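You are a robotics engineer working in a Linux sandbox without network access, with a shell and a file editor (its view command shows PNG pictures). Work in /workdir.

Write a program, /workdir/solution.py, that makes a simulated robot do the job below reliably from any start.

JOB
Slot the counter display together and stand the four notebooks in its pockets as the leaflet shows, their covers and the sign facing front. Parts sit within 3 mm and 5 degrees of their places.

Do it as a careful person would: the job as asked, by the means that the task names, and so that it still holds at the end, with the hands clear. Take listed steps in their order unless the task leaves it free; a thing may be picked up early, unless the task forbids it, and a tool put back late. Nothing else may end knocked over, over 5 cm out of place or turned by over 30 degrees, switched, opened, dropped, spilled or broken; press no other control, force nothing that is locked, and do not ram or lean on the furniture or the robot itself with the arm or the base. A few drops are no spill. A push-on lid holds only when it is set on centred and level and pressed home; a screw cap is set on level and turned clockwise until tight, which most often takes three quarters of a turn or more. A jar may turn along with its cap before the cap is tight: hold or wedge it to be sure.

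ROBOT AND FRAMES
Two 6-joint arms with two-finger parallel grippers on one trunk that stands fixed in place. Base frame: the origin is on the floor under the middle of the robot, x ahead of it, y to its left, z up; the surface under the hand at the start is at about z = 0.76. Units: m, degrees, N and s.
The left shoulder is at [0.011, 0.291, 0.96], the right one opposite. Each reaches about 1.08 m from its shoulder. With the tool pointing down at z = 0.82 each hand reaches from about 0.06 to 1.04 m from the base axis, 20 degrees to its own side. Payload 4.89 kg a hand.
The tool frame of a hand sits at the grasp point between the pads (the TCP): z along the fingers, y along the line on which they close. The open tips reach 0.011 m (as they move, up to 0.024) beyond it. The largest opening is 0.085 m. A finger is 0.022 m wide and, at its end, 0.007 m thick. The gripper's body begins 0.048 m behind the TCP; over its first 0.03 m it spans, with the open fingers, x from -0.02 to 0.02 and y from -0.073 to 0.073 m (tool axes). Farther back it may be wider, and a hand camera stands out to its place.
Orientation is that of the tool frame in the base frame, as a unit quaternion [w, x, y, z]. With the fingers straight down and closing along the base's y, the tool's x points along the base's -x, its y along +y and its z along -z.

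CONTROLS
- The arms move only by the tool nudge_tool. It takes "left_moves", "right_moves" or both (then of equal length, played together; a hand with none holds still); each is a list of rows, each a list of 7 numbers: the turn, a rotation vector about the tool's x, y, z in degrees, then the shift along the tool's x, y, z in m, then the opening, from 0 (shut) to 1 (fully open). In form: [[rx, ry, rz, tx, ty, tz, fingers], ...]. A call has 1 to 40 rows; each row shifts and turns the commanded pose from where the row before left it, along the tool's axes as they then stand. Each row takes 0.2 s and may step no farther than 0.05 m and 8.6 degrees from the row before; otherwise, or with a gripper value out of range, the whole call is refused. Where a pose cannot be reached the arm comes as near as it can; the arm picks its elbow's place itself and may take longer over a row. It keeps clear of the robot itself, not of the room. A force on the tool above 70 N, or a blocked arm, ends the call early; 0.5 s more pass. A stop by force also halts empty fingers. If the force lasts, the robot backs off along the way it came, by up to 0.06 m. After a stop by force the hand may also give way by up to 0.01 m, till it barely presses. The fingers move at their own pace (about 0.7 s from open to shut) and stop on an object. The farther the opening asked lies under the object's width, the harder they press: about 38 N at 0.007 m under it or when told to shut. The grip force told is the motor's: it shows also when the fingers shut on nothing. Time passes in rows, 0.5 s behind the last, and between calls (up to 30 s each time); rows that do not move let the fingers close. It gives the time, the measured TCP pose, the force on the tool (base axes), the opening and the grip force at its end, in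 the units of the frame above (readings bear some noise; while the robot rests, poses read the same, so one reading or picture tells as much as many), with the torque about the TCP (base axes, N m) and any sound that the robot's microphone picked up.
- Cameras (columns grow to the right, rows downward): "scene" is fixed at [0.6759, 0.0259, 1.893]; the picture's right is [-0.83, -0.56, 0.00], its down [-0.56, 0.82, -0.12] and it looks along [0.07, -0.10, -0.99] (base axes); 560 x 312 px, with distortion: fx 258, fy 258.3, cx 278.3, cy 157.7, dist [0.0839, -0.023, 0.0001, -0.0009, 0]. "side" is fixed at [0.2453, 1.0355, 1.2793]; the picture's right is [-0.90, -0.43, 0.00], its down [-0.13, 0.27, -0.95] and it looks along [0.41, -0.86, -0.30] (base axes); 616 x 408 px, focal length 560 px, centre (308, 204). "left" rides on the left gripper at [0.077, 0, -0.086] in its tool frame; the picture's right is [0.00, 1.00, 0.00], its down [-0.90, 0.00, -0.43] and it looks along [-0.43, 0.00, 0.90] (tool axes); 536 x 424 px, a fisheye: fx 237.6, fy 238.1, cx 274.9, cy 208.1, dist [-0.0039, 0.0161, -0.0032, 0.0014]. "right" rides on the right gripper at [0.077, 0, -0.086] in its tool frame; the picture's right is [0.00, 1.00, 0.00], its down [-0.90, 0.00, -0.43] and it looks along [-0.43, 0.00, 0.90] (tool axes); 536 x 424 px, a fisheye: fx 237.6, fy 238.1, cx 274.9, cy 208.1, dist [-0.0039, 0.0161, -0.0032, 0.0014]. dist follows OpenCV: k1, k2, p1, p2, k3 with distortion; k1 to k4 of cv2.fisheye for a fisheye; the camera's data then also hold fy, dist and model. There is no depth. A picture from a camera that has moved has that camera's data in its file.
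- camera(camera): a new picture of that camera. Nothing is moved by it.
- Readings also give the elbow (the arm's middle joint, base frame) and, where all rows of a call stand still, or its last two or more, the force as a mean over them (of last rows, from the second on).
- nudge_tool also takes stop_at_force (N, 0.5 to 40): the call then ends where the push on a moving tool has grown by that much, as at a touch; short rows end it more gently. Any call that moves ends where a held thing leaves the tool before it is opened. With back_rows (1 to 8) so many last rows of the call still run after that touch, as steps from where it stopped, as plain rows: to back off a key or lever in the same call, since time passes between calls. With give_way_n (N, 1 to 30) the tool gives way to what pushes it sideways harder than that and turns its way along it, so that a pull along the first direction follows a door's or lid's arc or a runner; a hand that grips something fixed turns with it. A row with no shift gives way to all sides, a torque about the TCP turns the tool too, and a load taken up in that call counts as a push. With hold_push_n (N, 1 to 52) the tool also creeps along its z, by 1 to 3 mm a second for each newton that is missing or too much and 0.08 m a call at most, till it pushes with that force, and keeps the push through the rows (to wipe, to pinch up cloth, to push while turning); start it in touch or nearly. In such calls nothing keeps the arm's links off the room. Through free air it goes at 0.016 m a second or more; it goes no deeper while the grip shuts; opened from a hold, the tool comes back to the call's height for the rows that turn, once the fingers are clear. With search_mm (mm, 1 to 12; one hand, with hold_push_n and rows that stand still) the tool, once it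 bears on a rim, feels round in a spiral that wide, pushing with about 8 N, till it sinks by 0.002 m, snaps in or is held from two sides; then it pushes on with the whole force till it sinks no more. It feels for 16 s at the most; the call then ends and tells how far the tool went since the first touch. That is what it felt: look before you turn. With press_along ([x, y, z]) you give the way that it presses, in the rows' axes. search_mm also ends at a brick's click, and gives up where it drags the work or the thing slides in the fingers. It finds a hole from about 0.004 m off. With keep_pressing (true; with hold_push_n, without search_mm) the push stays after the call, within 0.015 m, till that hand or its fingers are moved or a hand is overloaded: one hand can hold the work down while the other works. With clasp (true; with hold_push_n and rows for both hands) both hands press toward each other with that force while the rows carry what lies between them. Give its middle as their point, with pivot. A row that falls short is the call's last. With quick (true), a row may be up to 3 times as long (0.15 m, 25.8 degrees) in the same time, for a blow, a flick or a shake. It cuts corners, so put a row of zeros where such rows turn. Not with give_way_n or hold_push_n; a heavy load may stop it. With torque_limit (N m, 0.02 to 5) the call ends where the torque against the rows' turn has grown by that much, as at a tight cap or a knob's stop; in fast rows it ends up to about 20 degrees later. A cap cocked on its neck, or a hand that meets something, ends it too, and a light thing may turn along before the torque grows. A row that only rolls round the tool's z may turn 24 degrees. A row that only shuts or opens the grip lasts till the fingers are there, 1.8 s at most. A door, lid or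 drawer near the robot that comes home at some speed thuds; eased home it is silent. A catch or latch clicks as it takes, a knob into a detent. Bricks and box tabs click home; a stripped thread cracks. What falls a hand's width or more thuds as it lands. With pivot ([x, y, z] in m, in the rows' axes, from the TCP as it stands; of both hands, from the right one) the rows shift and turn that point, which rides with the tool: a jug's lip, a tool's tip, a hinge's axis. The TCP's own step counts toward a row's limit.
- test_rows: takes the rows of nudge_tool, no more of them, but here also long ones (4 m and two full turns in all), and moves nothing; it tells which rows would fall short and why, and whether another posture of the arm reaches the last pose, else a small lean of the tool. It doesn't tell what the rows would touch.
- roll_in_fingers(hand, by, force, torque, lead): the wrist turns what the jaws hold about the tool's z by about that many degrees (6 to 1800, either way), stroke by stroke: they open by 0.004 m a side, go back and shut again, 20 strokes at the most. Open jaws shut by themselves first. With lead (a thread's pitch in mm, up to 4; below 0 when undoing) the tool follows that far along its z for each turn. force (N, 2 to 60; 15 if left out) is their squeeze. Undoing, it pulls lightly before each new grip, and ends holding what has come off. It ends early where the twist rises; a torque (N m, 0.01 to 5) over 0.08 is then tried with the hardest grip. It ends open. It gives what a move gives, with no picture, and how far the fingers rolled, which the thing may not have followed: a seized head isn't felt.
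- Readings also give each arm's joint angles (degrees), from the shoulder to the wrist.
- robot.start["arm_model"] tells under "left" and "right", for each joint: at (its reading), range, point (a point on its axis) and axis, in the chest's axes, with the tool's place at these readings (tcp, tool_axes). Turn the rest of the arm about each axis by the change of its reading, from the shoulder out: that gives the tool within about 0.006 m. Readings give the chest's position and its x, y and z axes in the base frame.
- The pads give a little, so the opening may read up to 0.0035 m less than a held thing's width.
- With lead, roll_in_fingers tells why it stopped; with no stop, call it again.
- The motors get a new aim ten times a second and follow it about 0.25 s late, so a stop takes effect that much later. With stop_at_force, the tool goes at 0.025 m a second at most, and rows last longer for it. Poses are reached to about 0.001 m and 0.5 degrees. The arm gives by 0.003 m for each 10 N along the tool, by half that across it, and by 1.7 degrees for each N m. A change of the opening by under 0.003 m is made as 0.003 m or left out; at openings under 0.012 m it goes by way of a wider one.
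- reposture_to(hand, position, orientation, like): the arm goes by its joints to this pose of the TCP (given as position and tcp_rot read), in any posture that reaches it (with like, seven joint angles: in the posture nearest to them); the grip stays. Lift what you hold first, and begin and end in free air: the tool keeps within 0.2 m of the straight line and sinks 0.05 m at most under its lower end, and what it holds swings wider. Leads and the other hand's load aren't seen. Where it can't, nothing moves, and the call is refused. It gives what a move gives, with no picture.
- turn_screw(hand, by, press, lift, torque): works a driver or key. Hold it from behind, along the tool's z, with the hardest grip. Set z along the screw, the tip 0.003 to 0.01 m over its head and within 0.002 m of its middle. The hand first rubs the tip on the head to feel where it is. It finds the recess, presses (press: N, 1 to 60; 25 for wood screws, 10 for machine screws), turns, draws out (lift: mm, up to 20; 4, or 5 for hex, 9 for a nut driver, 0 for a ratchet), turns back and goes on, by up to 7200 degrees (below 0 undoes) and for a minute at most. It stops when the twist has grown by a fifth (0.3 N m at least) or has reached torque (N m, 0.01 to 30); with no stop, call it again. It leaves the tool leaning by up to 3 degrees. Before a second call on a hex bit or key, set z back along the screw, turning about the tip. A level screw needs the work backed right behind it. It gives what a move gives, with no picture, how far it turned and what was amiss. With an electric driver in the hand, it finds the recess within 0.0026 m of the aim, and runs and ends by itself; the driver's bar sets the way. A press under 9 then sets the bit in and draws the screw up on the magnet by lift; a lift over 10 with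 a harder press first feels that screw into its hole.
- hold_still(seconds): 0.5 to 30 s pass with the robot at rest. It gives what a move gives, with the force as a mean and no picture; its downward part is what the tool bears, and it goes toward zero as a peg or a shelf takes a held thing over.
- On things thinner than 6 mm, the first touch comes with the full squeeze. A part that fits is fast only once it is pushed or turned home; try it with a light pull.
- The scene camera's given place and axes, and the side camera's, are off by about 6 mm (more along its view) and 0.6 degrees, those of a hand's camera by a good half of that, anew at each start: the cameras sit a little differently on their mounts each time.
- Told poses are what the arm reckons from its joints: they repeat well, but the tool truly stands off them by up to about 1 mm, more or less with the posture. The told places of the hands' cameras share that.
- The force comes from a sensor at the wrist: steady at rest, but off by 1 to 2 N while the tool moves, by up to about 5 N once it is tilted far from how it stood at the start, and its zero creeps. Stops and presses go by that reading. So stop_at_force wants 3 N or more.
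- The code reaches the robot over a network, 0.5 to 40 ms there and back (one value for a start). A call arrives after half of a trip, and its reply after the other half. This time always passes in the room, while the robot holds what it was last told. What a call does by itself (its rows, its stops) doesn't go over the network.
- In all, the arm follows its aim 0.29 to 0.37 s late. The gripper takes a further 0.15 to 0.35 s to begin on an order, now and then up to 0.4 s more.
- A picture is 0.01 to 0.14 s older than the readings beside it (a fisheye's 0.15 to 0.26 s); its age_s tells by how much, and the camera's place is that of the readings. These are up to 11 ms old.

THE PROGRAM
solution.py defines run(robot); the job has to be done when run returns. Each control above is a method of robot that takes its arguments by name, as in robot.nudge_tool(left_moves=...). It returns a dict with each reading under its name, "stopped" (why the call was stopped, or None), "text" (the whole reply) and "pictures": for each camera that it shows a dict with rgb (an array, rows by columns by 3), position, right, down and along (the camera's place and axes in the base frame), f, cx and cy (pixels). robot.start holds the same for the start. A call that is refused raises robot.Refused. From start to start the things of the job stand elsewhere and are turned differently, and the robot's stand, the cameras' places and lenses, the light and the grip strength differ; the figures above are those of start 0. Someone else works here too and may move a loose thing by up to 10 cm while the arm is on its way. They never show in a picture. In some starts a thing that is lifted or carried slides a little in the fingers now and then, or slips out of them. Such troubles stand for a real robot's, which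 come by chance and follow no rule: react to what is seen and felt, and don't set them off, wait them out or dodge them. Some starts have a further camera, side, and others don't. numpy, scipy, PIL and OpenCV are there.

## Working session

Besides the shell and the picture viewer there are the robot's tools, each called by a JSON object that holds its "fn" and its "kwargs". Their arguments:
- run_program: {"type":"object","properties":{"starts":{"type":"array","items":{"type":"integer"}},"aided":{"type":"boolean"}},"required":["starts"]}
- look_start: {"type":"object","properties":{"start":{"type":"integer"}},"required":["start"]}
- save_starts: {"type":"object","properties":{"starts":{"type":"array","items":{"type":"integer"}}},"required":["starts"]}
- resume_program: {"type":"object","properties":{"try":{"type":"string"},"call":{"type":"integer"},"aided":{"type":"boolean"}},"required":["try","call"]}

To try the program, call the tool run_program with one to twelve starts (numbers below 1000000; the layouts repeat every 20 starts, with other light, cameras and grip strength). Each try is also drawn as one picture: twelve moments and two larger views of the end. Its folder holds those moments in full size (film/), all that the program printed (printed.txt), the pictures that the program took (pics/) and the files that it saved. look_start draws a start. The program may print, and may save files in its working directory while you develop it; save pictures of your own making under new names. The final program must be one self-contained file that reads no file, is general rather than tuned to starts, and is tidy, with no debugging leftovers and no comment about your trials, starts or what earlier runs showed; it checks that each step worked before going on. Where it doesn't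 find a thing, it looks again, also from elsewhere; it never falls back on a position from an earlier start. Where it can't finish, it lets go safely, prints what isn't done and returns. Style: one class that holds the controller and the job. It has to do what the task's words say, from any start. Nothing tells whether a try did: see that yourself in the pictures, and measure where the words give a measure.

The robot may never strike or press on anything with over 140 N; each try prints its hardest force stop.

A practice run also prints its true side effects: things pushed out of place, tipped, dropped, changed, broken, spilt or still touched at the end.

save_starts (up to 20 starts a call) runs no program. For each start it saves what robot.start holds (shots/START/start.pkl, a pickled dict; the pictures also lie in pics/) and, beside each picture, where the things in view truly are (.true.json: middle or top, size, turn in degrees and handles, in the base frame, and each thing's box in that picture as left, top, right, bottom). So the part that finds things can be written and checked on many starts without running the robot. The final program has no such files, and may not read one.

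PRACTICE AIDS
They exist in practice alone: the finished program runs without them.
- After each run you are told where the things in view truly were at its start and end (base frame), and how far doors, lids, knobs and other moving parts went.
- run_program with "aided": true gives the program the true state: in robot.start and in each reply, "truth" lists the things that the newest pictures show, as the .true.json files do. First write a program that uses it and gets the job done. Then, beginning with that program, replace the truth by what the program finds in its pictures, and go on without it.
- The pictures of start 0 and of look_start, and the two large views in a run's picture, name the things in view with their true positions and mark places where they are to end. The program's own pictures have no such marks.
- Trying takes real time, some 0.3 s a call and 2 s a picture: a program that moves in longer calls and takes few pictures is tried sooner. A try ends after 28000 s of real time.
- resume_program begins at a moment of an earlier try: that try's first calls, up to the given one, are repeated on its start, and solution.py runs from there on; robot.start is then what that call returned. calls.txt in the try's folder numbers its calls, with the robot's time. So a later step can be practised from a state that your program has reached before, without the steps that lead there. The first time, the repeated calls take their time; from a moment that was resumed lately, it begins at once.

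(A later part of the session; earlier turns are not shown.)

```bash
cd /workdir && cat src/e_job.py | sed -n 1,420p
```

```text
    def plan_detour(self, part):
        """A move within the part's rack that makes the part easier to take, if one is worth it."""
        best = Record(cost=self.plan_grasp(part, part.home).cost - DETOUR_COST, mover=None)
        if best.cost < 0 or part.on is self.base:
            return best
        neighbours = family(part.on, self.bodies)[1:]
        free = [seat for seat in part.on.seats if all(other.seat is not seat for other in neighbours)]
        for mover in neighbours if free else ():
            cost = self.plan_grasp(mover, free[0]).cost
            before = mover.seat, mover.pose
            mover.seat, mover.pose = free[0], part.on.pose @ free[0].pose
            cost += self.plan_grasp(part, part.home).cost
            mover.seat, mover.pose = before
            if cost < best.cost:
                best = Record(cost=cost, mover=mover, seat=free[0])
        return best

    # ------------------------------------------------------------ taking a part

    def post_watch(self, hand, seat):
        """Bring the other hand to where it sees the held part's face as the part enters the seat.

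        A tall part is watched from further off and more squarely."""
        hold, goal, watcher = self.held[hand], seat.on.pose @ seat.pose, OTHER[hand]
        tools = self.sweep(hold.part, goal, inverse(hold.pose), seat.hover)[[0, 3, 6]]
        others = np.concatenate([self.robot_balls(hand, tool) for tool in tools])
        extra = max(0.0, 1.5 * hold.part.shape.high[2] - 0.23)

        def cost(tools, outward, distances):
            return (2 * np.abs(outward[:, 2] - 0.55 + 2 * extra) + 4 * np.abs(distances - 0.23 - extra)
                    + 3 * np.maximum(0, 0.7 - np.abs(outward @ goal[:3, 1])) + 0.3 * turned(tools, DOWN))

        target = goal[:3, 3] + UP * (seat.mouth + 0.01 + extra)
        tools = list(islice(self.viewpoints(watcher, target, cost, others), 60))
        costs = [vagueness(self.imagine(watcher, tool), hold.part, self.bodies) * (1 + rank / 120)
                 for rank, tool in enumerate(tools)]
        self.go_to_first(watcher, (tools[index] for index in np.argsort(costs)))

    def approach(self, part, seat):
        """Bring a hand before the part, following the part if it has been moved; give the plan."""
        for _ in range(5):
            plan = self.plan_grasp(part, seat)
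            if not plan.hand:
                raise RuntimeError(f"no hand can take the {part.name}")
            hand, planned = plan.hand, part.pose
            tool = planned @ plan.grasp
            self.park(OTHER[hand])
            view = self.look_at(hand, tool[:3, 3] - 0.03 * UP, tool, 0.28)
            if not self.locate([view], part.on):
                self.seek(hand, part.on)
            if apart(planned, part.pose)[0] > 0.012:
                continue
            planned, above = part.pose, self.aim[hand]
            self.come_before(part, plan)
            if self.locate([self.look(hand)], part.on) and apart(planned, part.pose)[0] < 5 * MM:
                return plan
            self.travel(hand, above, stop_at_force=12)
        raise RuntimeError(f"the {part.name} is not where the hand can take it")

    def come_before(self, part, plan):
        self.set_fingers(plan.hand, plan.kind.opening)
        self.travel(plan.hand, part.pose @ self.stand_off(part, plan.grasp), stop_at_force=12)

    def seek(self, hand, body):
        """Look for the base or a rack from higher up and from other sides."""
        for yaw, lean in ((0, 0), (-40 * SIDE[hand], -20), (30 * SIDE[hand], -30)):
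            view = self.look_at(hand, body.pose[:3, 3], turn("z", yaw) @ turn("y", lean) @ DOWN, 0.34)
            if self.locate([view], body):
                return
        raise RuntimeError(f"the {body.name} is not to be found")

    def grip(self, part, plan):
        """Slide the open fingers onto the part before them and shut them."""
        hand, kind = plan.hand, plan.kind
        stand_off, tool = part.pose @ self.stand_off(part, plan.grasp), part.pose @ plan.grasp
        self.line(hand, stand_off, 0.006)
        part.on, unloaded = None, self.force(hand)
        stopped = self.line(hand, tool, 0.005, stop_at_force=6)
        arrived = apart(self.tool(hand), tool)[0] < 7 * MM
        if arrived:
            if kind.sink and not stopped:
                self.line(hand, tool @ shift(z=kind.sink), MM, stop_at_force=3)
            self.set_fingers(hand, max(0.0, kind.width - 0.012))
        if not (arrived and self.bears_on(hand, kind.width)):
            self.set_fingers(hand, kind.opening)
            self.line(hand, stand_off, 0.01)
            raise RuntimeError(f"the fingers missed the {part.name}")
        grasp = inverse(part.pose) @ self.tool(hand) if kind.sink or stopped else plan.grasp
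        self.held[hand] = Record(part=part, grasp=grasp, pose=inverse(grasp), width=kind.width,
                                 final=plan.final, unloaded=unloaded)

    def lift(self, hand, rise, **options):
        self.line(hand, shift(z=rise) @ self.aim[hand], 0.004, **options)
        self.check_hold(hand)

    def pick(self, part, seat):
        """Take a part from its seat and lift it clear."""
        plan = self.approach(part, seat)
        self.grip(part, plan)
        self.lift(plan.hand, part.seat.hover)

    # ------------------------------------------------------------ setting a part

    def fit_hold(self, views, hand, holder, stages):
        """Fit the held part to the views of its own and of the watching hand; tell whether they show it.

        The part can only have slid in its own plane; across it the fit takes up the cameras' errors."""
        hold, watching = self.held[hand], views[1]
        part = hold.part
        start = self.tool(hand) @ inverse(hold.grasp) @ to_pose(to_step(hold.grasp @ hold.pose) * IN_PLANE)
        pivot, results = frame(inverse(hold.pose)[:3, 3]), []
        for searches in stages:
            part.pose = start
            for steps in searches:
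                search(views, part, self.bodies, steps, pivot, coarse=True)
            free = self.freedoms(holder) + [(part, spread((5, 0.5, 5), (0.3, 4, 0.3)), part.pose),
                                            (watching, spread(1.5, 0.3), np.eye(4))]
            refine(views, family(holder, self.bodies) + [part], self.bodies, free, (4, 3, 2, 1.5, 1.5))
            colours, edges = agreement([watching], [part], self.bodies, STILL)[:, 0]
            if part.support > 0.52 - 0.02 * len(self.poor_views) and edges > 0.33:
                results.append((part.support + colours + edges - 0.02 * len(searches), part.pose))
            if results and searches:
                break
        if results:
            hold.pose = inverse(self.tool(hand)) @ max(results, key=lambda result: result[0])[1]
        part.pose = self.tool(hand) @ hold.pose
        return bool(results)

    def measure_hold(self, hand, seat):
        """Measure, with both cameras, how the held part stands to what it is to be set in."""
        part, holder = self.held[hand].part, seat.on
        views = self.look(hand), self.look(OTHER[hand])
        self.check_hold(hand)
        if self.match(views, family(holder, self.bodies)) < FAIR_MATCH and not self.locate(views, holder):
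            self.seek(OTHER[hand], holder)
            raise RuntimeError(f"the {holder.name} is not where it was")
        if not self.fit_hold(views, hand, holder, SLIDES):
            self.poor_views.append(views[1])
            raise RuntimeError(f"the {part.name} does not show in the fingers")

    def check_grasp(self, hand, seat):
        """A part that has turned in the fingers may have to be taken anew."""
        hold = self.held[hand]
        if apart(hold.grasp, inverse(hold.pose))[1] > 6:
            way = self.sweep(hold.part, seat.on.pose @ seat.pose, inverse(hold.pose), seat.hover)
            if self.strain(hand, way, hold.part, round(hold.width + LEAST_ROOM, 3)) == np.inf:
                hold.final = False
                raise RuntimeError(f"the {hold.part.name} has turned in the fingers")

    def offset(self, part, seat, height=0.0):
        """How far the ends of the part's foot are from their places: along, across and in height."""
        foot = np.outer((-1, 1), (part.shape.high[0], 0, 0))
        goal = seat.on.pose @ seat.pose @ shift(z=height)
        return np.abs(carry(inverse(goal) @ part.pose, foot) - foot).max(0)

    def height(self, part, seat):
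        return (inverse(seat.on.pose @ seat.pose) @ part.pose)[2, 3]

    def over(self, hand, seat, height, aside=(0, 0)):
        """The tool pose that has the held part at a height over its seat."""
        return seat.on.pose @ seat.pose @ shift(*aside, height) @ inverse(self.held[hand].pose)

    def align(self, hand, seat):
        """Bring the held part just over the mouth of its seat."""
        part, height = self.held[hand].part, seat.mouth + 3 * MM
        for _ in range(6):
            self.measure_hold(hand, seat)
            self.check_grasp(hand, seat)
            off = self.offset(part, seat, height)
            if np.all(off < (1.5 * MM, 1.0 * MM, 2.5 * MM)):
                return
            if np.hypot(*off[:2]) > 8 * MM:
                self.travel(hand, self.over(hand, seat, seat.hover))
            else:
                self.line(hand, self.over(hand, seat, height), 0.005, stop_at_force=6)
        if np.any(off > 3 * MM):
            raise RuntimeError(f"the {part.name} does not come over its place")

    def lower(self, hand, seat, level, force):
        """Let the held part down to a level in its seat, or till it bears that force."""
        part, start = self.held[hand].part, self.aim[hand]
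        height = self.height(part, seat)
        levels = [height]
        while levels[-1] > level or len(levels) < 2:
            careful = levels[-1] > seat.mouth - 4 * MM or levels[-1] < 3 * MM
            levels.append(levels[-1] - (1 if careful else 2.5) * MM)
        self.send({hand: [shift(z=step - height) @ start for step in levels[1:]]}, stop_at_force=force)
        self.check_hold(hand)

    def enter(self, hand, seat):
        """Bring the held part's foot into the mouth of its seat, feeling for it if need be."""
        part, self.held[hand].unloaded = self.held[hand].part, self.force(hand)
        self.lower(hand, seat, seat.mouth - 8 * MM, 4)
        if seat.narrow and self.height(part, seat) > seat.mouth - 2.5 * MM:
            down = [float(value) for value in -self.aim[hand][2, :3]]
            self.send({hand: [self.aim[hand]] * 2}, hold_push_n=10, search_mm=2.5, press_along=down)
            self.check_hold(hand)
        return self.height(part, seat) < seat.mouth - 2.5 * MM

    def spare_push(self, hand):
        """How much harder a hand may push its part down without letting it slide in the fingers."""
        borne = (self.force(hand) - self.held[hand].unloaded)[2]
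        return float(np.clip(0.65 * self.reading[hand + "_grasp_force"] - borne, 3, 13))

    def sway_down(self, hand, seat):
        """Sway the held panel lengthwise as its slots come onto the cheeks, to catch one that leans."""
        part = self.held[hand].part
        rise = (CHEEK_SLOTS[part.name][1] + 1.5) * MM - self.height(part, seat)
        start, along = shift(z=rise) @ self.aim[hand], part.pose[:3, 0]
        if rise < 5 * MM and not self.line(hand, start, 0.0025, 0, stop_at_force=self.spare_push(hand)):
            way = [frame(MM * (2.2 * np.sin(row * np.pi / 4) * along - 0.2 * row * UP)) @ start
                   for row in range(1, 25)]
            self.send({hand: way}, stop_at_force=self.spare_push(hand))

    def set_right(self, hand, seat):
        """Bring the held part, which is part way in its seat, back into line; tell whether it was out of it."""
        part = self.held[hand].part
        height = self.height(part, seat)
        distance, angle = apart(seat.on.pose @ seat.pose @ shift(z=height), part.pose)
        askew = distance > 1.8 * MM or angle > 2
        if askew:
            self.line(hand, self.over(hand, seat, height + MM), MM, stop_at_force=13)
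        return askew

    def push_in(self, hand, seat):
        """Push the held part into a snug seat; tell whether it would stand there by itself.

        A part that gives way in the fingers is set right and pushed again."""
        hold = self.held[hand]
        for _ in range(3):
            if hold.part.name in ("low panel", "medium panel"):
                self.sway_down(hand, seat)
            deeper = (hold.grasp - inverse(hold.pose))[2, 3]
            self.lower(hand, seat, max(-2 * MM, deeper - 4 * MM), self.spare_push(hand))
            views = self.look(hand), self.look(OTHER[hand])
            if not (self.fit_hold(views, hand, seat.on, PUSHED_BACK) and self.set_right(hand, seat)):
                break
        return self.height(hold.part, seat) < seat.mouth - 8 * MM

    def get_past(self, hand, seat):
        """Step round the top of a wall that the held part has landed on."""
        part = self.held[hand].part
        landed = self.height(part, seat)
        for aside in np.array([(2.5, 0), (-2.5, 0), (0, 1.5), (0, -1.5)]) * MM:
            self.line(hand, self.over(hand, seat, landed + 7 * MM, aside), 0.003, stop_at_force=6)
            self.lower(hand, seat, landed - 11 * MM, 4)
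            if self.height(part, seat) < landed - 8 * MM:
                return True
        return False

    def let_down(self, hand, seat):
        """Let the held part down onto the floor of a loose seat, in its middle."""
        part = self.held[hand].part
        for _ in range(3):
            self.lower(hand, seat, -8 * MM, 4)
            height = self.height(part, seat)
            if height < 6 * MM:
                if not seat.narrow and self.offset(part, seat)[:2].max() > 1.3 * MM:
                    self.line(hand, self.over(hand, seat, height + 0.3 * MM), MM, stop_at_force=4)
                return True
            if seat.narrow or not self.get_past(hand, seat):
                break
        return False

    def raise_to(self, hand, seat, height):
        """Lift the held part straight up over its seat; tell whether something holds it back."""
        rise = max(0.0, height - self.height(self.held[hand].part, seat))
        return self.line(hand, shift(z=rise) @ self.aim[hand], 0.003, stop_at_force=4)

    def insert(self, hand, seat):
        """Bring the held part into a seat; where that fails, lift it clear again."""
        part, sink = self.held[hand].part, self.push_in if seat.corners else self.let_down
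        self.travel(hand, self.over(hand, seat, seat.hover))
        self.post_watch(hand, seat)
        try:
            for _ in range(3):
                self.align(hand, seat)
                if self.enter(hand, seat) and sink(hand, seat):
                    return
                if self.raise_to(hand, seat, seat.mouth + 6 * MM) and seat.corners:
                    return
            raise RuntimeError(f"the {part.name} does not go into the {seat.on.name}")
        except self.troubles:
            if self.held[hand]:
                self.raise_to(hand, seat, seat.hover)
            raise

    def let_go(self, hand):
        hold = self.held[hand]
        self.held[hand] = None
        self.set_fingers(hand, min(FULL_GAP, hold.width + LEAST_ROOM))
        away = self.aim[hand] @ hold.pose @ self.stand_off(hold.part, inverse(hold.pose))
        if all(self.line(hand, away @ shift(z=-0.01), 0.005, 3, stop_at_force=force) for force in (4, 4, 8)):
            raise RuntimeError(f"the fingers do not come off the {hold.part.name}")

    def release(self, hand, seat):
        part = self.held[hand].part
        part.on, part.seat = seat.on, seat
        self.let_go(hand)

    def shut_empty(self, hand):
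        """Shut the fingers to push with them; from anything still between them they draw back first."""
        for _ in range(3):
            self.set_fingers(hand, 0.0)
            if self.gap(hand) < 2 * MM:
                return
            self.set_fingers(hand, min(FULL_GAP, self.gap(hand) + LEAST_ROOM))
            self.line(hand, self.aim[hand] @ shift(z=-0.025), 0.005, stop_at_force=6)
        raise RuntimeError(f"the {hand} fingers do not shut")

    def pressing_way(self, hand, part, corner, rise):
        """Free tool poses that bring the shut finger tips before, over and onto a part's corner.

        The hand leans only in the part's plane, so that it does not push the part over;
        an upright hand bears on the top edge beside the corner."""
        place = part.seat.on.pose @ part.seat.pose @ corner.place
        upright = frame(axes=inverse(part.seat.pose)[:3, :3])
        options = lattice((0, 12, 20, 28, 34, 40), (0, -3, -5), around(90, 30))
        tools = np.array([place @ shift(y=across * MM) @ turn("y", lean * corner.outward)
                          @ shift(x=(0.04 * lean if lean else -20) * corner.outward * MM) @ upright
                          @ turn("z", -yaw * SIDE[hand]) @ DOWN @ shift(z=-finger_tip(0))
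                          for lean, across, yaw in options])
        ways = np.array([shift(z=rise) @ tools @ shift(z=-0.03), shift(z=rise) @ tools, tools])
        joints, ease = solve_joints(self.arms[hand], np.concatenate(ways))
        room = self.clearances(hand, joints, 0.0, self.robot_balls(OTHER[hand]), part).min(1)
        room = np.where(ease > 15, room, 0).reshape(3, -1).min(0)
        if room.max() < 3 * MM:
            raise NoWay(f"the {hand} hand cannot press on the {part.name}")
        costs = np.abs(options - (12, 0, 10)) @ (1, 1, 0.1) + 8 * np.maximum(0, 7 - room / MM)
        return ways[:, np.where(room < 3 * MM, np.inf, costs).argmin()]

    def press(self, tools, push):
        """Aim off the tool poses by a push; give how far over its pose each hand comes to bear."""
        goals = {hand: frame(push) @ tool for hand, tool in tools.items()}
        if not self.lines(goals, 0.003, stop_at_force=40):
            self.aim.update(goals)
        return np.array([(inverse(tools[hand]) @ self.tool(hand))[2, 3] / tools[hand][2, 2]
                         for hand in HANDS if hand in tools])

    def bear_down(self, tools):
        """Press ever harder till the hands are at their poses; tell whether they bear about there.

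        Leaning cheeks wedge a panel with one end high; a push toward that end sets them upright."""
        aside = 0.0
        for depth in (0.009, 0.012, 0.015, 0.019):
            heights = self.press(tools, aside * self.base.pose[:3, 1] - depth * UP)
            if heights.max() < MM:
                break
            aside = np.clip(aside + heights[0] - heights[-1], -3 * MM, 3 * MM)
        return heights.min() > -5 * MM and heights.mean() < 2.5 * MM

    def press_home(self, part, first="left"):
        """Press a part straight down, a panel at both ends at once; tell whether it stands on the base."""
        rise, before, over, tools = max(0.0, self.height(part, part.seat)) + 0.018, {}, {}, {}
        corners = dict(zip(HANDS if len(part.seat.corners) == 2 else [first], part.seat.corners))
        for hand in sorted(corners, key=lambda hand: hand != first):
            before[hand], over[hand], tools[hand] = self.pressing_way(hand, part, corners[hand], rise)
            self.shut_empty(hand)
            self.travel(hand, before[hand], stop_at_force=12)
        home = not self.lines(over, 0.005, stop_at_force=5) and self.bear_down(tools)
        self.lines(over, 0.005, 0)
        self.lines(before, 0.01)
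        part.pose = part.seat.on.pose @ part.seat.pose
        return home

    def seated(self, views, part):
        """Whether the views show the part in its seat; where they show it at all, it is fitted to them."""
        seat, holder = part.seat, part.seat.on
        part.pose = holder.pose @ seat.pose
        search(views, part, self.bodies, leans(7), shift(z=0.01))
        free = [entry for entry in self.freedoms(holder) if entry[0] is not part]
        free.append((part, spread((2, 2, 1), (3, 1, 2)), seat.pose))
        free += [(view, spread(1.5, 0.3), np.eye(4)) for view in views[1:]]
        self.fit(views, holder, free, (4, 3, 2, 1.5))
        if part.support > 0.5:
            return self.rests_in(part, seat)
        part.pose = holder.pose @ seat.pose
        return False

    def unseated(self, hand, parts):
        """Those of the parts of one holder that none of several views shows in their seats."""
        holder, views = parts[0].seat.on, []
        self.park(OTHER[hand])
        for yaw in (-35, 10, -65):
            target = np.mean([(holder.pose @ part.seat.pose @ part.middle)[:3, 3] for part in parts], 0)
            wish = turn("z", yaw * SIDE[hand]) @ turn("y", -25) @ DOWN
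            views.append(self.look_at(hand, target + 0.02 * UP, wish, max(0.28, 1.5 * parts[0].shape.high[2])))
            if self.locate(views[-1:], holder):
                parts = [part for part in parts if not self.seated(views[-1:], part)]
            if not parts:
                break
            self.poor_views.append(views[-1])
        return [part for part in parts if not self.seated(views, part)]

    def straighten(self, part):
        """Draw a part that leans in a wide seat upright by its top; tell whether that was done.

        Where there is room, it is first leant back over the wall, which levers its foot to the middle."""
        place, top = part.seat.on.pose @ part.seat.pose, carry(part.pose, (0, 0, part.shape.high[2]))
        back, behind = place[:3, 1], carry(inverse(place), top)[1]
        if part.seat.narrow or abs(behind) < 2.5 * MM or self.offset(part, part.seat).max() > 4 * MM:
            return False
        for step, asides in ((max(0.0, 9 * MM - behind), [0]), (-behind, range(0, 13, 2))):
            spots = [(top - aside * MM * back, 1.5 * MM, aside / 10) for aside in asides]
            if plan := self.plan_drag(part, step * back, spots):
                self.drag(plan, -behind * back)
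                part.pose = place
                return True
        return False

    def stand_up(self, hand, parts):
        """Set upright those of the parts that lean in their seats; give those that are not in place then."""
        for tries_left in (3, 2, 1, 0):
            astray = self.unseated(hand, parts)
            if not (tries_left and [part for part in astray if self.straighten(part)]):
                return astray
            self.poor_views = []

    # ------------------------------------------------------------ taking up a fallen part
```

```bash
cd /workdir && cat src/e_job.py | sed -n 420,880p
```

```text
    # ------------------------------------------------------------ taking up a fallen part

    def look_round(self, spot, part, sides):
        """Pictures from several sides of a spot where a part may be; what stands near it is measured anew."""
        views, target = [], spot + UP * max(0.05, part.middle[2, 3])
        for hand, yaw, lean in sides:
            self.park(OTHER[hand])
            views.append(self.look_at(hand, target, turn("z", yaw) @ turn("y", lean) @ DOWN, 0.34))
        for holder in [self.base] + self.racks:
            if np.linalg.norm(holder.pose[:3, 3] - spot) < 0.3:
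                self.locate(views, holder)
        return views

    def trace(self, part):
        """Find a part that has left the fingers: first near where it was last, then further off."""
        self.bodies = self.besides(part)
        while (fall := self.least_room(part)) > 2 * MM:
            part.pose = shift(z=-fall) @ part.pose
        for hand in HANDS:
            if self.aim[hand][2, 3] < self.table + 0.26:
                self.line(hand, shift(z=0.08) @ self.aim[hand], 0.008, stop_at_force=8)
        spots = self.spot_under(part) + [(0, 0, 0), (0, 0, 0), (-0.15, 0, 0), (0.05, -0.2, 0), (0.05, 0.2, 0)]
        for spot, sides in zip(spots, (STEEP_LOOKS, LOW_LOOKS, STEEP_LOOKS, STEEP_LOOKS, STEEP_LOOKS)):
            found, lead = self.hunt(self.look_round(spot, part, sides), part, spot)
            if np.linalg.norm(lead - spot) > 0.1:
                found, _ = self.hunt(self.look_round(lead, part, sides), part, lead)
            if found:
                return
        raise NoWay(f"the {part.name} is lost")

    def take(self, part, plan):
        """Grip a part that is in no seat, after a close look at it."""
        self.come_before(part, plan)
        near = [hand for hand in HANDS if apart(self.aim[hand], PARKED[hand])[0] > 0.01]
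        views = [self.look(hand) for hand in near]
        if not self.sight(views, part) and self.match(views, [part]) < POOR_MATCH:
            raise RuntimeError(f"the {part.name} is not before the fingers")
        self.grip(part, plan)

    def arms_apart(self, ways, gaps, part):
        """The least distance between the arms, and from each to all but the part, on their ways."""
        room, balls = np.inf, {}
        for hand, tools in ways.items():
            joints, ease = solve_joints(self.arms[hand], tools)
            if ease.min() < 12:
                return -1.0
            balls[hand] = np.concatenate([placed(tools, gripper_balls(gaps[hand])),
                                          forward(self.arms[hand], joints)[1]], 1)
            room = min([room] + [body_clearance(balls[hand], body).min() for body in self.besides(part)])
        return min([room] + [ball_clearance(left, right) / 2 for left, right in zip(*balls.values())])

    def strain(self, hand, way, part, gap=0.0):
        """How awkward it is for a hand to go through tool poses at a part; inf if it cannot."""
        joints, ease = solve_joints(self.arms[hand], way)
        room = self.clearances(hand, joints, gap, NOWHERE, part)[:, :-2].min() if ease.min() > 15 else 0
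        if room < 4 * MM:
            return np.inf
        return max(0, 35 - ease.min()) / 25 + 0.03 * np.max(joints[:, 5] ** 2) + 30 * max(0, 0.02 - room)

    def tippings(self, part):
        """The ways in which a lying part is free to swing up about an edge that rests on the table.

        Each has the hinge (x across the part), the last pose, the path and the outward directions of the
        far edge, and the heights of a finger tip that goes down with the near edge to keep it on the table."""
        half, centre = (part.shape.high - part.shape.low) / 2, part.pose @ part.middle
        for spin in (0, 90, 180, 270):
            length, breadth = half[[0, 2]] if spin % 180 == 0 else half[[2, 0]]
            foot = centre @ turn("y", spin) @ turn("x", -90 * np.sign(centre[2, 1])) @ shift(-length, 0, -half[1])
            ends = carry(foot, [(0, breadth, 0), (0, -breadth, 0)])
            if np.abs(ends[:, 2] - self.table).max() > 4 * MM or table_room(self.base, ends) < 0:
                continue
            hinge = shift(*foot[:2, 3], self.table) @ turn("z", np.arctan2(foot[1, 0], foot[0, 0]) / DEG)
            angles = np.linspace(np.arcsin(foot[2, 0]), TIPPED * DEG, ARC_STEPS)
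            rising = np.array([hinge @ shift(part.thickness * np.sin(angle)) @ turn("y", -angle / DEG)
                               for angle in angles])
            poses = rising @ inverse(foot) @ part.pose
            balls = placed(poses[4::4], plate_balls(part.shape, MM))
            if min(body_clearance(balls, body).min() for body in self.besides(part)) > 0:
                path = [frame(point, hinge[:3, :3]) for point in (rising @ shift(2 * length, 0, 2 * MM))[:, :3, 3]]
                yield Record(hinge=hinge, shape=part.shape, pose=poses[-1], cost=2 * abs(length - 0.07),
                             path=np.array(path), outward=rising[:, :3, 0],
                             heights=np.maximum(0, part.thickness * np.cos(angles) - 3.5 * MM))

    def plan_tipping(self, part, seat):
        """How one hand can stop an edge of a lying part while the other raises it by the opposite one."""
        plans, palm = [], gripper_balls(0.0)[gripper_balls(0.0)[:, 2] < -0.01]
        for tipping in self.tippings(part):
            stops, pushes = [], []
            places = np.array([tipping.hinge @ shift(z=height) for height in tipping.heights])
            for lean, tilt, yaw in lattice((12, 16, 20), around(40, 20), around(180, 45)[1:]):
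                stop, push = (tip_poses(lean, tilt, yaw, toward) for toward in (1, -1))
                if stop is not None and body_clearance(placed(places[-1] @ stop[-1], palm), tipping) > 2 * MM:
                    stops.append((lean / 20 + abs(tilt) / 12 + (yaw % 180 > 0), places @ stop))
                if push is not None:
                    pushes.append((lean / 100 + abs(tilt) / 10 + 0.4 * np.sin(yaw * DEG) ** 4, tipping.path @ push))
            for hand in HANDS:
                stopping = [(cost + self.strain(hand, way[::16], part), way) for cost, way in stops]
                pushing = [(cost + self.strain(OTHER[hand], way[::8], part), way) for cost, way in pushes]
                plans += [Record(cost=tipping.cost + first + second, hand=hand, stop=stop, push=push, tipping=tipping)
                          for (first, stop), (second, push) in product(stopping, pushing) if first + second < np.inf]
        tried = []
        for plan in sorted(plans, key=lambda plan: plan.cost):
            hand, pusher, tipped = plan.hand, OTHER[plan.hand], plan.tipping.pose
            if sum(plan.tipping is other.tipping and hand == other.hand for other in tried) > 1:
                continue
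            if self.arms_apart({hand: plan.stop[::4], pusher: plan.push[::4]},
                               dict.fromkeys(HANDS, 0.0), part) < 5 * MM:
                continue
            tried.append(plan)

            def fits(_, grasp):
                ways = {hand: self.sweep(part, tipped, grasp, 0)[:4], pusher: plan.push[[-1] * 4]}
                return self.arms_apart(ways, {hand: part.faces.opening, pusher: 0.0}, part) > 4 * MM

            beside = placed(inverse(tipped), self.robot_balls(pusher, plan.push[-1], 0.0))
            plan.grip = self.plan_grasp(part, seat, tipped, hands=[hand], beside=beside, fits=fits)
            if plan.grip.hand:
                return plan
        return None

    def touch_down(self, hand, tool, clear):
        """Lower the shut fingers to a pose, or till they just clear the table where it is that near."""
        self.shut_empty(hand)
        self.travel(hand, shift(z=0.025) @ tool, stop_at_force=12)
        if self.line(hand, shift(z=7 * MM) @ tool, 0.004, 0, stop_at_force=4):
            raise RuntimeError(f"the {hand} hand touches something too early")
        touched = self.line(hand, shift(z=-5 * MM) @ tool, MM, stop_at_force=3)
        self.line(hand, shift(z=clear) @ self.aim[hand] if touched else tool)

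    def tip_up(self, part, plan):
        """Raise a lying part onto an edge with both hands, and grip it with the one that stopped it."""
        hand, pusher, along = plan.hand, OTHER[plan.hand], plan.tipping.hinge[:3, 0]
        self.park(pusher)
        self.touch_down(hand, frame(-4 * MM * along) @ plan.stop[0], plan.tipping.heights[0])
        self.touch_down(pusher, frame(4 * MM * along) @ plan.push[0], MM)
        if not self.line(pusher, frame(-0.022 * along) @ self.aim[pusher], MM, stop_at_force=4):
            raise RuntimeError(f"the fingers pass the edge of the {part.name}")
        slid, set_off = (frame((self.tool(one) - way[0])[:3, 3])
                         for one, way in ((pusher, plan.push), (hand, plan.stop)))
        depth, rest, outward = 6 * MM, self.force(pusher), plan.tipping.outward
        for first, last in ((0, 0), (0, 12), (12, 22), (22, 32)):
            steps = np.minimum(np.arange(first + 2, last + 5, 2), last)
            paths = {pusher: [frame(-depth * outward[step]) @ slid @ plan.push[step] for step in steps],
                     hand: list(set_off @ plan.stop[steps])}
            if self.send(paths):
                raise RuntimeError(f"the {part.name} does not swing up")
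            self.aim.update({one: path[-1] for one, path in paths.items()})
            push = (self.force(pusher) - rest) @ outward[last]
            depth = max(4.5 * MM, depth + 0.3 * (9 - push) * MM)
        part.pose, part.play = shift(*slid[:2, 3]) @ plan.tipping.pose, FREE_PLAY
        if abs(plan.tipping.hinge[:3, 1] @ self.aim[hand][:3, 1]) > 0.98:
            self.set_fingers(hand, part.faces.opening)
        back = frame(2 * MM * UP - 0.012 * along) @ self.aim[hand]
        self.send({hand: [between(self.aim[hand], back, 0.5), back, back, shift(z=0.015) @ back]})
        self.take(part, plan.grip)
        self.line(pusher, shift(z=0.03) @ self.aim[pusher], 0.005)
        self.park(pusher)

    def escapes(self, part):
        """Shifts over the table to places with more room and in better reach of both hands, the best
        first; each with the first straight stretch of a free way there."""
        steps = np.r_[[(0, 0, 0)], lattice(around(0.4, 0.01), around(0.4, 0.01), [0]) + (MM, 0, 0)]
        balls, room = placed(part.pose, plate_balls(part.shape, 0)), []
        for some in np.array_split(steps, 8):
            moved = balls + np.insert(some, 3, 0, 1)[:, None]
            room += list(np.min([body_clearance(moved, body, 0.1) for body in self.besides(part)]
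                                + [table_room(self.base, moved[..., :3]) + 0.02], 0))
        free = np.r_[True, room[1:] > np.clip(room[0], 0, 4 * MM) - 1.5 * MM]
        steps, room, places = steps[free], np.array(room)[free], KDTree(steps[free])
        lengths, previous = dijkstra(places.sparse_distance_matrix(places, 0.015), indices=0,
                                     return_predecessors=True)
        reach = cdist(steps + (part.pose @ part.middle)[:3, 3], [arm.points[0] for arm in self.arms.values()])
        merits = room - 0.4 * np.maximum(0.8, reach.max(1)) - 0.05 * lengths
        merits -= merits[0]
        while np.isfinite(merits.max()):
            goal = corner = merits.argmax()
            while places.query(np.linspace(0, steps[corner], 80))[0].max() > 7.1 * MM:
                corner = previous[corner]
            yield Record(whole=steps[goal], first=steps[corner], merit=merits[goal])
            merits[np.linalg.norm(steps - steps[goal], axis=1) < 0.03] = -np.inf

    def can_take(self, part, seat, step):
        """Whether a lying part could be taken up after a shift."""
        before, part.pose = part.pose, frame(step) @ part.pose
        found = self.choose_grasp(part, part.edges, [(part.pose, LIFT)]).hand or self.plan_tipping(part, seat)
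        part.pose = before
        return bool(found)

    def finger_spots(self, part, heading):
        """Where finger tips can move a part along: on its highest spots, pressing, or behind its rim.

        Gives the spot, how far to press there, and a cost."""
        skin, centre = carry(part.pose, part.shape.skin[:, 0]), (part.pose @ part.middle)[:3, 3]
        top = skin[skin[:, 2] > skin[:, 2].max() - 1.5 * MM]
        for aside in lattice(around(0.03, 0.03), around(0.03, 0.03), [0]):
            spot = top[np.linalg.norm(top - centre - aside, axis=1).argmin()]
            yield spot, 4 * MM, 8 * np.linalg.norm(spot - centre)
        normals = part.shape.skin[:, 1] @ part.pose[:3, :3].T
        behind = (skin + 0.018 * unit(normals * (1, 1, 0)) - 8 * MM * UP)[normals @ heading < -0.75]
        behind[:, 2] = np.maximum(behind[:, 2], self.table)
        behind = behind[body_clearance(np.insert(behind + 4 * MM * UP, 3, 0.013, 1)[:, None], part) > 0]
        for spot in behind[::1 + len(behind) // 12]:
            yield spot, -MM, 0.5 + 15 * abs((spot - centre) @ np.cross(UP, heading))

    def untried_spots(self, part, heading):
        """The finger spots, but for those of a kind that has already failed to move the part that way."""
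        failed = [plan.press for pose, plan in self.drags
                  if apart(pose, part.pose)[0] < 0.015 and unit(plan.step) @ heading > 0.85]
        return ((spot, press, cost) for spot, press, cost in self.finger_spots(part, heading) if press not in failed)

    def plan_drag(self, part, step, spots):
        """A hand and a tool pose whose shut fingers can move a part by a step from one of the spots; or None."""
        tools = [turn("y", -lean) @ turn("x", tilt) @ turn("z", yaw) @ DOWN @ shift(z=-finger_tip(0))
                 for lean, tilt, yaw in lattice((0, 15, 30), (0, -20, 20), around(90, 45))]
        tools = [shift(z=-carry(tool, TIP_CORNERS)[:, 2].min()) @ tool for tool in tools]
        best = Record(cost=np.inf)
        for spot, press, cost in spots:
            line = np.linspace(spot, spot + step, 8)
            tips = np.insert(line + 9 * MM * UP, 3, 9 * MM, 1)
            if min(body_clearance(tips, body) for body in self.besides(part)) < 4 * MM:
                continue
            for tool, hand in product(tools, HANDS):
                total = cost + np.arccos(-tool[2, 2])
                if total < best.cost:
                    total += self.strain(hand, np.array([frame(point) @ tool for point in line]), part)
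                if total < best.cost:
                    best = Record(cost=total, hand=hand, start=frame(spot) @ tool, step=step, press=press)
        return best if best.cost < np.inf else None

    def plan_slide(self, part, seat):
        """A drag toward where a lying part can be taken up, else to where it has more room; or None."""
        escapes = list(islice(self.escapes(part), 24)) if abs(part.pose[2, 1]) > 0.25 else []
        steps = chain((escape.first for escape in escapes if self.can_take(part, seat, escape.whole)),
                      (escape.first for escape in escapes if escape.merit > 5 * MM))
        plans = (self.plan_drag(part, step, self.untried_spots(part, unit(step))) for step in steps)
        return next(filter(None, plans), None)

    def drag(self, plan, *further):
        """Move a part with the finger tips by the planned shift, then on to further ones.

        The tips leave it slowly, so as not to flick it."""
        hand, shifts = plan.hand, [np.zeros(3), plan.step, *further]
        self.park(OTHER[hand])
        self.touch_down(hand, plan.start, 0.0)
        shares = np.clip(np.linspace(-0.1, 1.1, 36), 0, 1)
        way = [frame(first + share * (last - first) - plan.press * UP) @ self.aim[hand]
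               for first, last in zip(shifts, shifts[1:]) for share in shares]
        self.send({hand: way}, stop_at_force=25 if plan.press > 0 else 6)
        for rise, step in ((plan.press + 2 * MM, 0.25 * MM), (0.04, 0.005)):
            self.line(hand, shift(z=rise) @ self.aim[hand], step)

    def rests_in(self, part, seat):
        """Whether a part is in its place in a seat or, in a snug one, only needs pressing home."""
        place = seat.on.pose @ seat.pose
        distance, angle = apart(place @ part.middle, part.pose @ part.middle)
        if seat is part.home and not seat.corners:
            return distance < 2.8 * MM and angle < 4.5 and abs(place[:3, 1] @ part.pose[:3, 2]) < 1.35 * DEG
        limits = (2.5 * MM, 4 * MM, seat.mouth - 8 * MM) if seat.corners else (2.5 * MM, 3 * MM, 3 * MM)
        return np.all(self.offset(part, seat) < limits) and angle < 4

    def draw_out(self, hand, seat):
        """Lift a part that was taken up; one that brings more than its weight along from a seat is fast in it."""
        hold, start = self.held[hand], self.aim[hand]
        near = [place for place in (seat, hold.part.seat) if self.offset(hold.part, place)[:2].max() < 0.02]
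        self.lift(hand, 0.02, stop_at_force=8)
        if near and (hold.unloaded - self.force(hand))[2] > HEAVIEST_PART:
            self.line(hand, start, 0.002, stop_at_force=8)
            self.set_right(hand, near[0])
            self.release(hand, near[0])
        else:
            self.lift(hand, LIFT - 0.02, stop_at_force=8)

    def retrieve(self, part, seat):
        """Find a stray part and take it up, unless it rests in the seat or where it came from."""
        for _ in range(5):
            self.trace(part)
            for place in (seat, part.seat):
                if self.rests_in(part, place):
                    part.on, part.seat = place.on, place
                    return
            plan = self.plan_grasp(part, seat)
            if not plan.hand:
                plan = self.choose_grasp(part, part.edges, [(part.pose, LIFT)])
            if plan.hand:
                self.park(OTHER[plan.hand])
                self.take(part, plan)
            elif plan := self.plan_tipping(part, seat):
                self.tip_up(part, plan)
            elif plan := self.plan_slide(part, seat):
                self.drags.append((part.pose, plan))
                self.drag(plan)
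                part.pose = frame(plan.step) @ part.pose
                continue
            else:
                break
            return self.draw_out(plan.hand, seat)
        raise NoWay(f"the {part.name} cannot be taken up")

    def meeting(self, part, hold, giver, grasp):
        """A pose of a held part in free air at which the other hand reaches a grasp; or None."""
        taker, angles = OTHER[giver], lattice(around(150, 30), around(90, 22.5), around(90, 22.5))
        tools = to_pose(np.c_[0 * angles, Rotation.from_euler("ZYX", angles, degrees=True).as_rotvec()]) @ DOWN
        poses = tools @ inverse(grasp)
        poses[:, :3, 3] += carry(self.base.pose, (-0.2, 0, 0.24)) - (poses @ part.middle)[:, :3, 3]
        costs = 0
        for hand, held in ((giver, inverse(hold.pose)), (taker, grasp)):
            joints, ease = solve_joints(self.arms[hand], poses @ held)
            costs = costs + np.where(ease > 20, np.maximum(0, 45 - ease) / 25 + 0.03 * joints[:, 5] ** 2, np.inf)
            costs += (poses @ held)[:, 2, 2] + np.maximum(0, SIDE[hand] * (poses @ held)[:, 1, 2])
        for index in np.argsort(costs)[:min(12, np.isfinite(costs).sum())]:
            giving, taking = (self.sweep(part, poses[index], held, 0)[[0, 2, 3]]
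                              for held in (inverse(hold.pose), grasp))
            ways = {giver: giving[[0, 0, 0, 1, 2]], taker: taking[[2, 1, 0, 0, 0]]}
            gaps = {giver: round(min(FULL_GAP, hold.width + LEAST_ROOM), 3), taker: part.faces.opening}
            if self.arms_apart(ways, gaps, part) > 4 * MM:
                return poses[index]
        return None

    def plan_hand_over(self, giver, seat):
        """A grasp for the other hand that serves in the seat; else one that leaves the part's top free."""
        hold, place = self.held[giver], seat.on.pose @ seat.pose
        part = hold.part
        beside = placed(inverse(hold.pose), gripper_balls(round(min(FULL_GAP, hold.width + LEAST_ROOM), 3)))

        def fits(_, grasp):
            return self.meeting(part, hold, giver, grasp) is not None

        for final, pose in ((True, place), (False, shift(-0.2, 0, 0.35) @ place @ turn("y", 180))):
            plan = self.choose_grasp(part, part.faces, [(pose, seat.hover)], [OTHER[giver]], beside, fits)
            if plan.hand:
                plan.final, plan.meeting = final, self.meeting(part, hold, giver, plan.grasp)
                return plan
        raise NoWay(f"the {part.name} cannot be passed on")

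    def hand_over(self, giver, seat):
        """Pass the held part to the other hand."""
        hold, plan = self.held[giver], self.plan_hand_over(giver, seat)
        part, tool = hold.part, plan.meeting @ plan.grasp
        self.park(plan.hand)
        self.travel(giver, plan.meeting @ inverse(hold.pose))

        def cost(tools, outward, distances):
            return turned(tools, tool) + 4 * np.abs(distances - 0.25) - 3 * np.abs(outward @ part.pose[:3, 1])

        middle, part.play = (part.pose @ part.middle)[:3, 3], FREE_PLAY
        self.go_to_first(plan.hand, self.viewpoints(plan.hand, middle, cost, self.robot_balls(giver)))
        views = [self.look(plan.hand), self.look(giver)]
        if not self.sight(views, part):
            self.poor_views.append(views[0])
            raise RuntimeError(f"the {part.name} does not show in the fingers")
        hold.pose = inverse(self.tool(giver)) @ part.pose
        self.take(part, plan)
        self.let_go(giver)
        self.park(giver)

    # ------------------------------------------------------------ the job

    def move(self, part, seat):
        """Take a part to a seat, from where the last attempt left it, and check that it stands there."""
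        if not part.on and not self.holding():
            self.retrieve(part, seat)
        if part.on and part.seat is not seat:
            self.pick(part, seat)
        for _ in range(3):
            if self.holding() and not self.held[self.holding()].final:
                self.hand_over(self.holding(), seat)
        hand = self.holding() or "right"
        if self.held[hand]:
            self.insert(hand, seat)
            self.release(hand, seat)
            if not seat.corners and self.seated([self.look(hand), self.look(OTHER[hand])], part):
                return
        self.park(OTHER[hand])
        sits = not seat.corners or self.press_home(part, hand)
        if sits and len(seat.corners) < 2:
            sits = not self.stand_up(hand, [part])
        if not sits:
            part.on = None
            raise RuntimeError(f"the {part.name} does not sit right")

    def persist(self, step, *arguments):
        """Carry out a step, with further attempts if it fails."""
        self.poor_views, self.drags = [], []
        for attempts_left in range(ATTEMPTS)[::-1]:
            try:
                return step(*arguments)
            except self.troubles as trouble:
                if not attempts_left:
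                    raise
                print(f"{trouble}; trying again")

    def prepare(self):
        """Find all things; till the leaflet is found, the room close behind the base is kept clear."""
        overviews = self.survey()
        self.leaflet.pose = self.base.pose @ shift(0.12)
        self.bodies.append(self.leaflet)
        left, right = (self.persist(self.calibrate, hand) for hand in HANDS)
        for rack in self.racks:
            self.locate(overviews, rack)
        self.find(overviews + left[1:3] + right[1:3], self.leaflet, carry(self.base.pose, (0.2, 0, 0)))
        self.locate(left + right, self.leaflet)

    def press_again(self, panel):
        panel.done = self.press_home(panel)
        if not panel.done:
            self.seek("right", self.base)
            raise RuntimeError(f"the {panel.name} does not sit right")

    def settle(self):
        """Press the panels home once more, since each that goes in may lift the others, and see
        that the notebooks still stand upright in their pockets."""
        for panel in self.panels[::-1]:
            self.persist(self.press_again, panel)
        for notebook in self.persist(self.stand_up, "right", self.notebooks):
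            notebook.done = False

    def build(self):
        self.prepare()
        for part in self.parts:
            if part.done:
                continue
            detour = self.plan_detour(part)
            if detour.mover:
                self.persist(self.move, detour.mover, detour.seat)
            self.persist(self.move, part, part.home)
            part.done = True
        self.settle()

    def put_down(self, hand):
        """Set the held part back where it came from, else on whatever is under it."""
        part = self.held[hand].part
        try:
            self.insert(hand, part.seat)
        except self.troubles:
            self.line(hand, shift(z=self.table - part.pose[2, 3]) @ self.aim[hand], 0.003, stop_at_force=4)
        if self.held[hand]:
            self.release(hand, part.seat)

    def withdraw(self):
        for hand in sorted(HANDS, key=lambda hand: not self.held[hand]):
            try:
                if self.held[hand]:
                    self.put_down(hand)
                self.park(hand)
            except self.troubles as trouble:
                print(trouble)

    def work(self):
        try:
            self.build()
        except self.troubles as trouble:
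            print(f"Giving up: {trouble}.")
        self.withdraw()
        undone = [part.name for part in self.parts if not part.done]
        print("Not in place: " + ", ".join(undone) if undone else "The display is complete.")


def run(robot):
    DisplayBuilder(robot).work()
```

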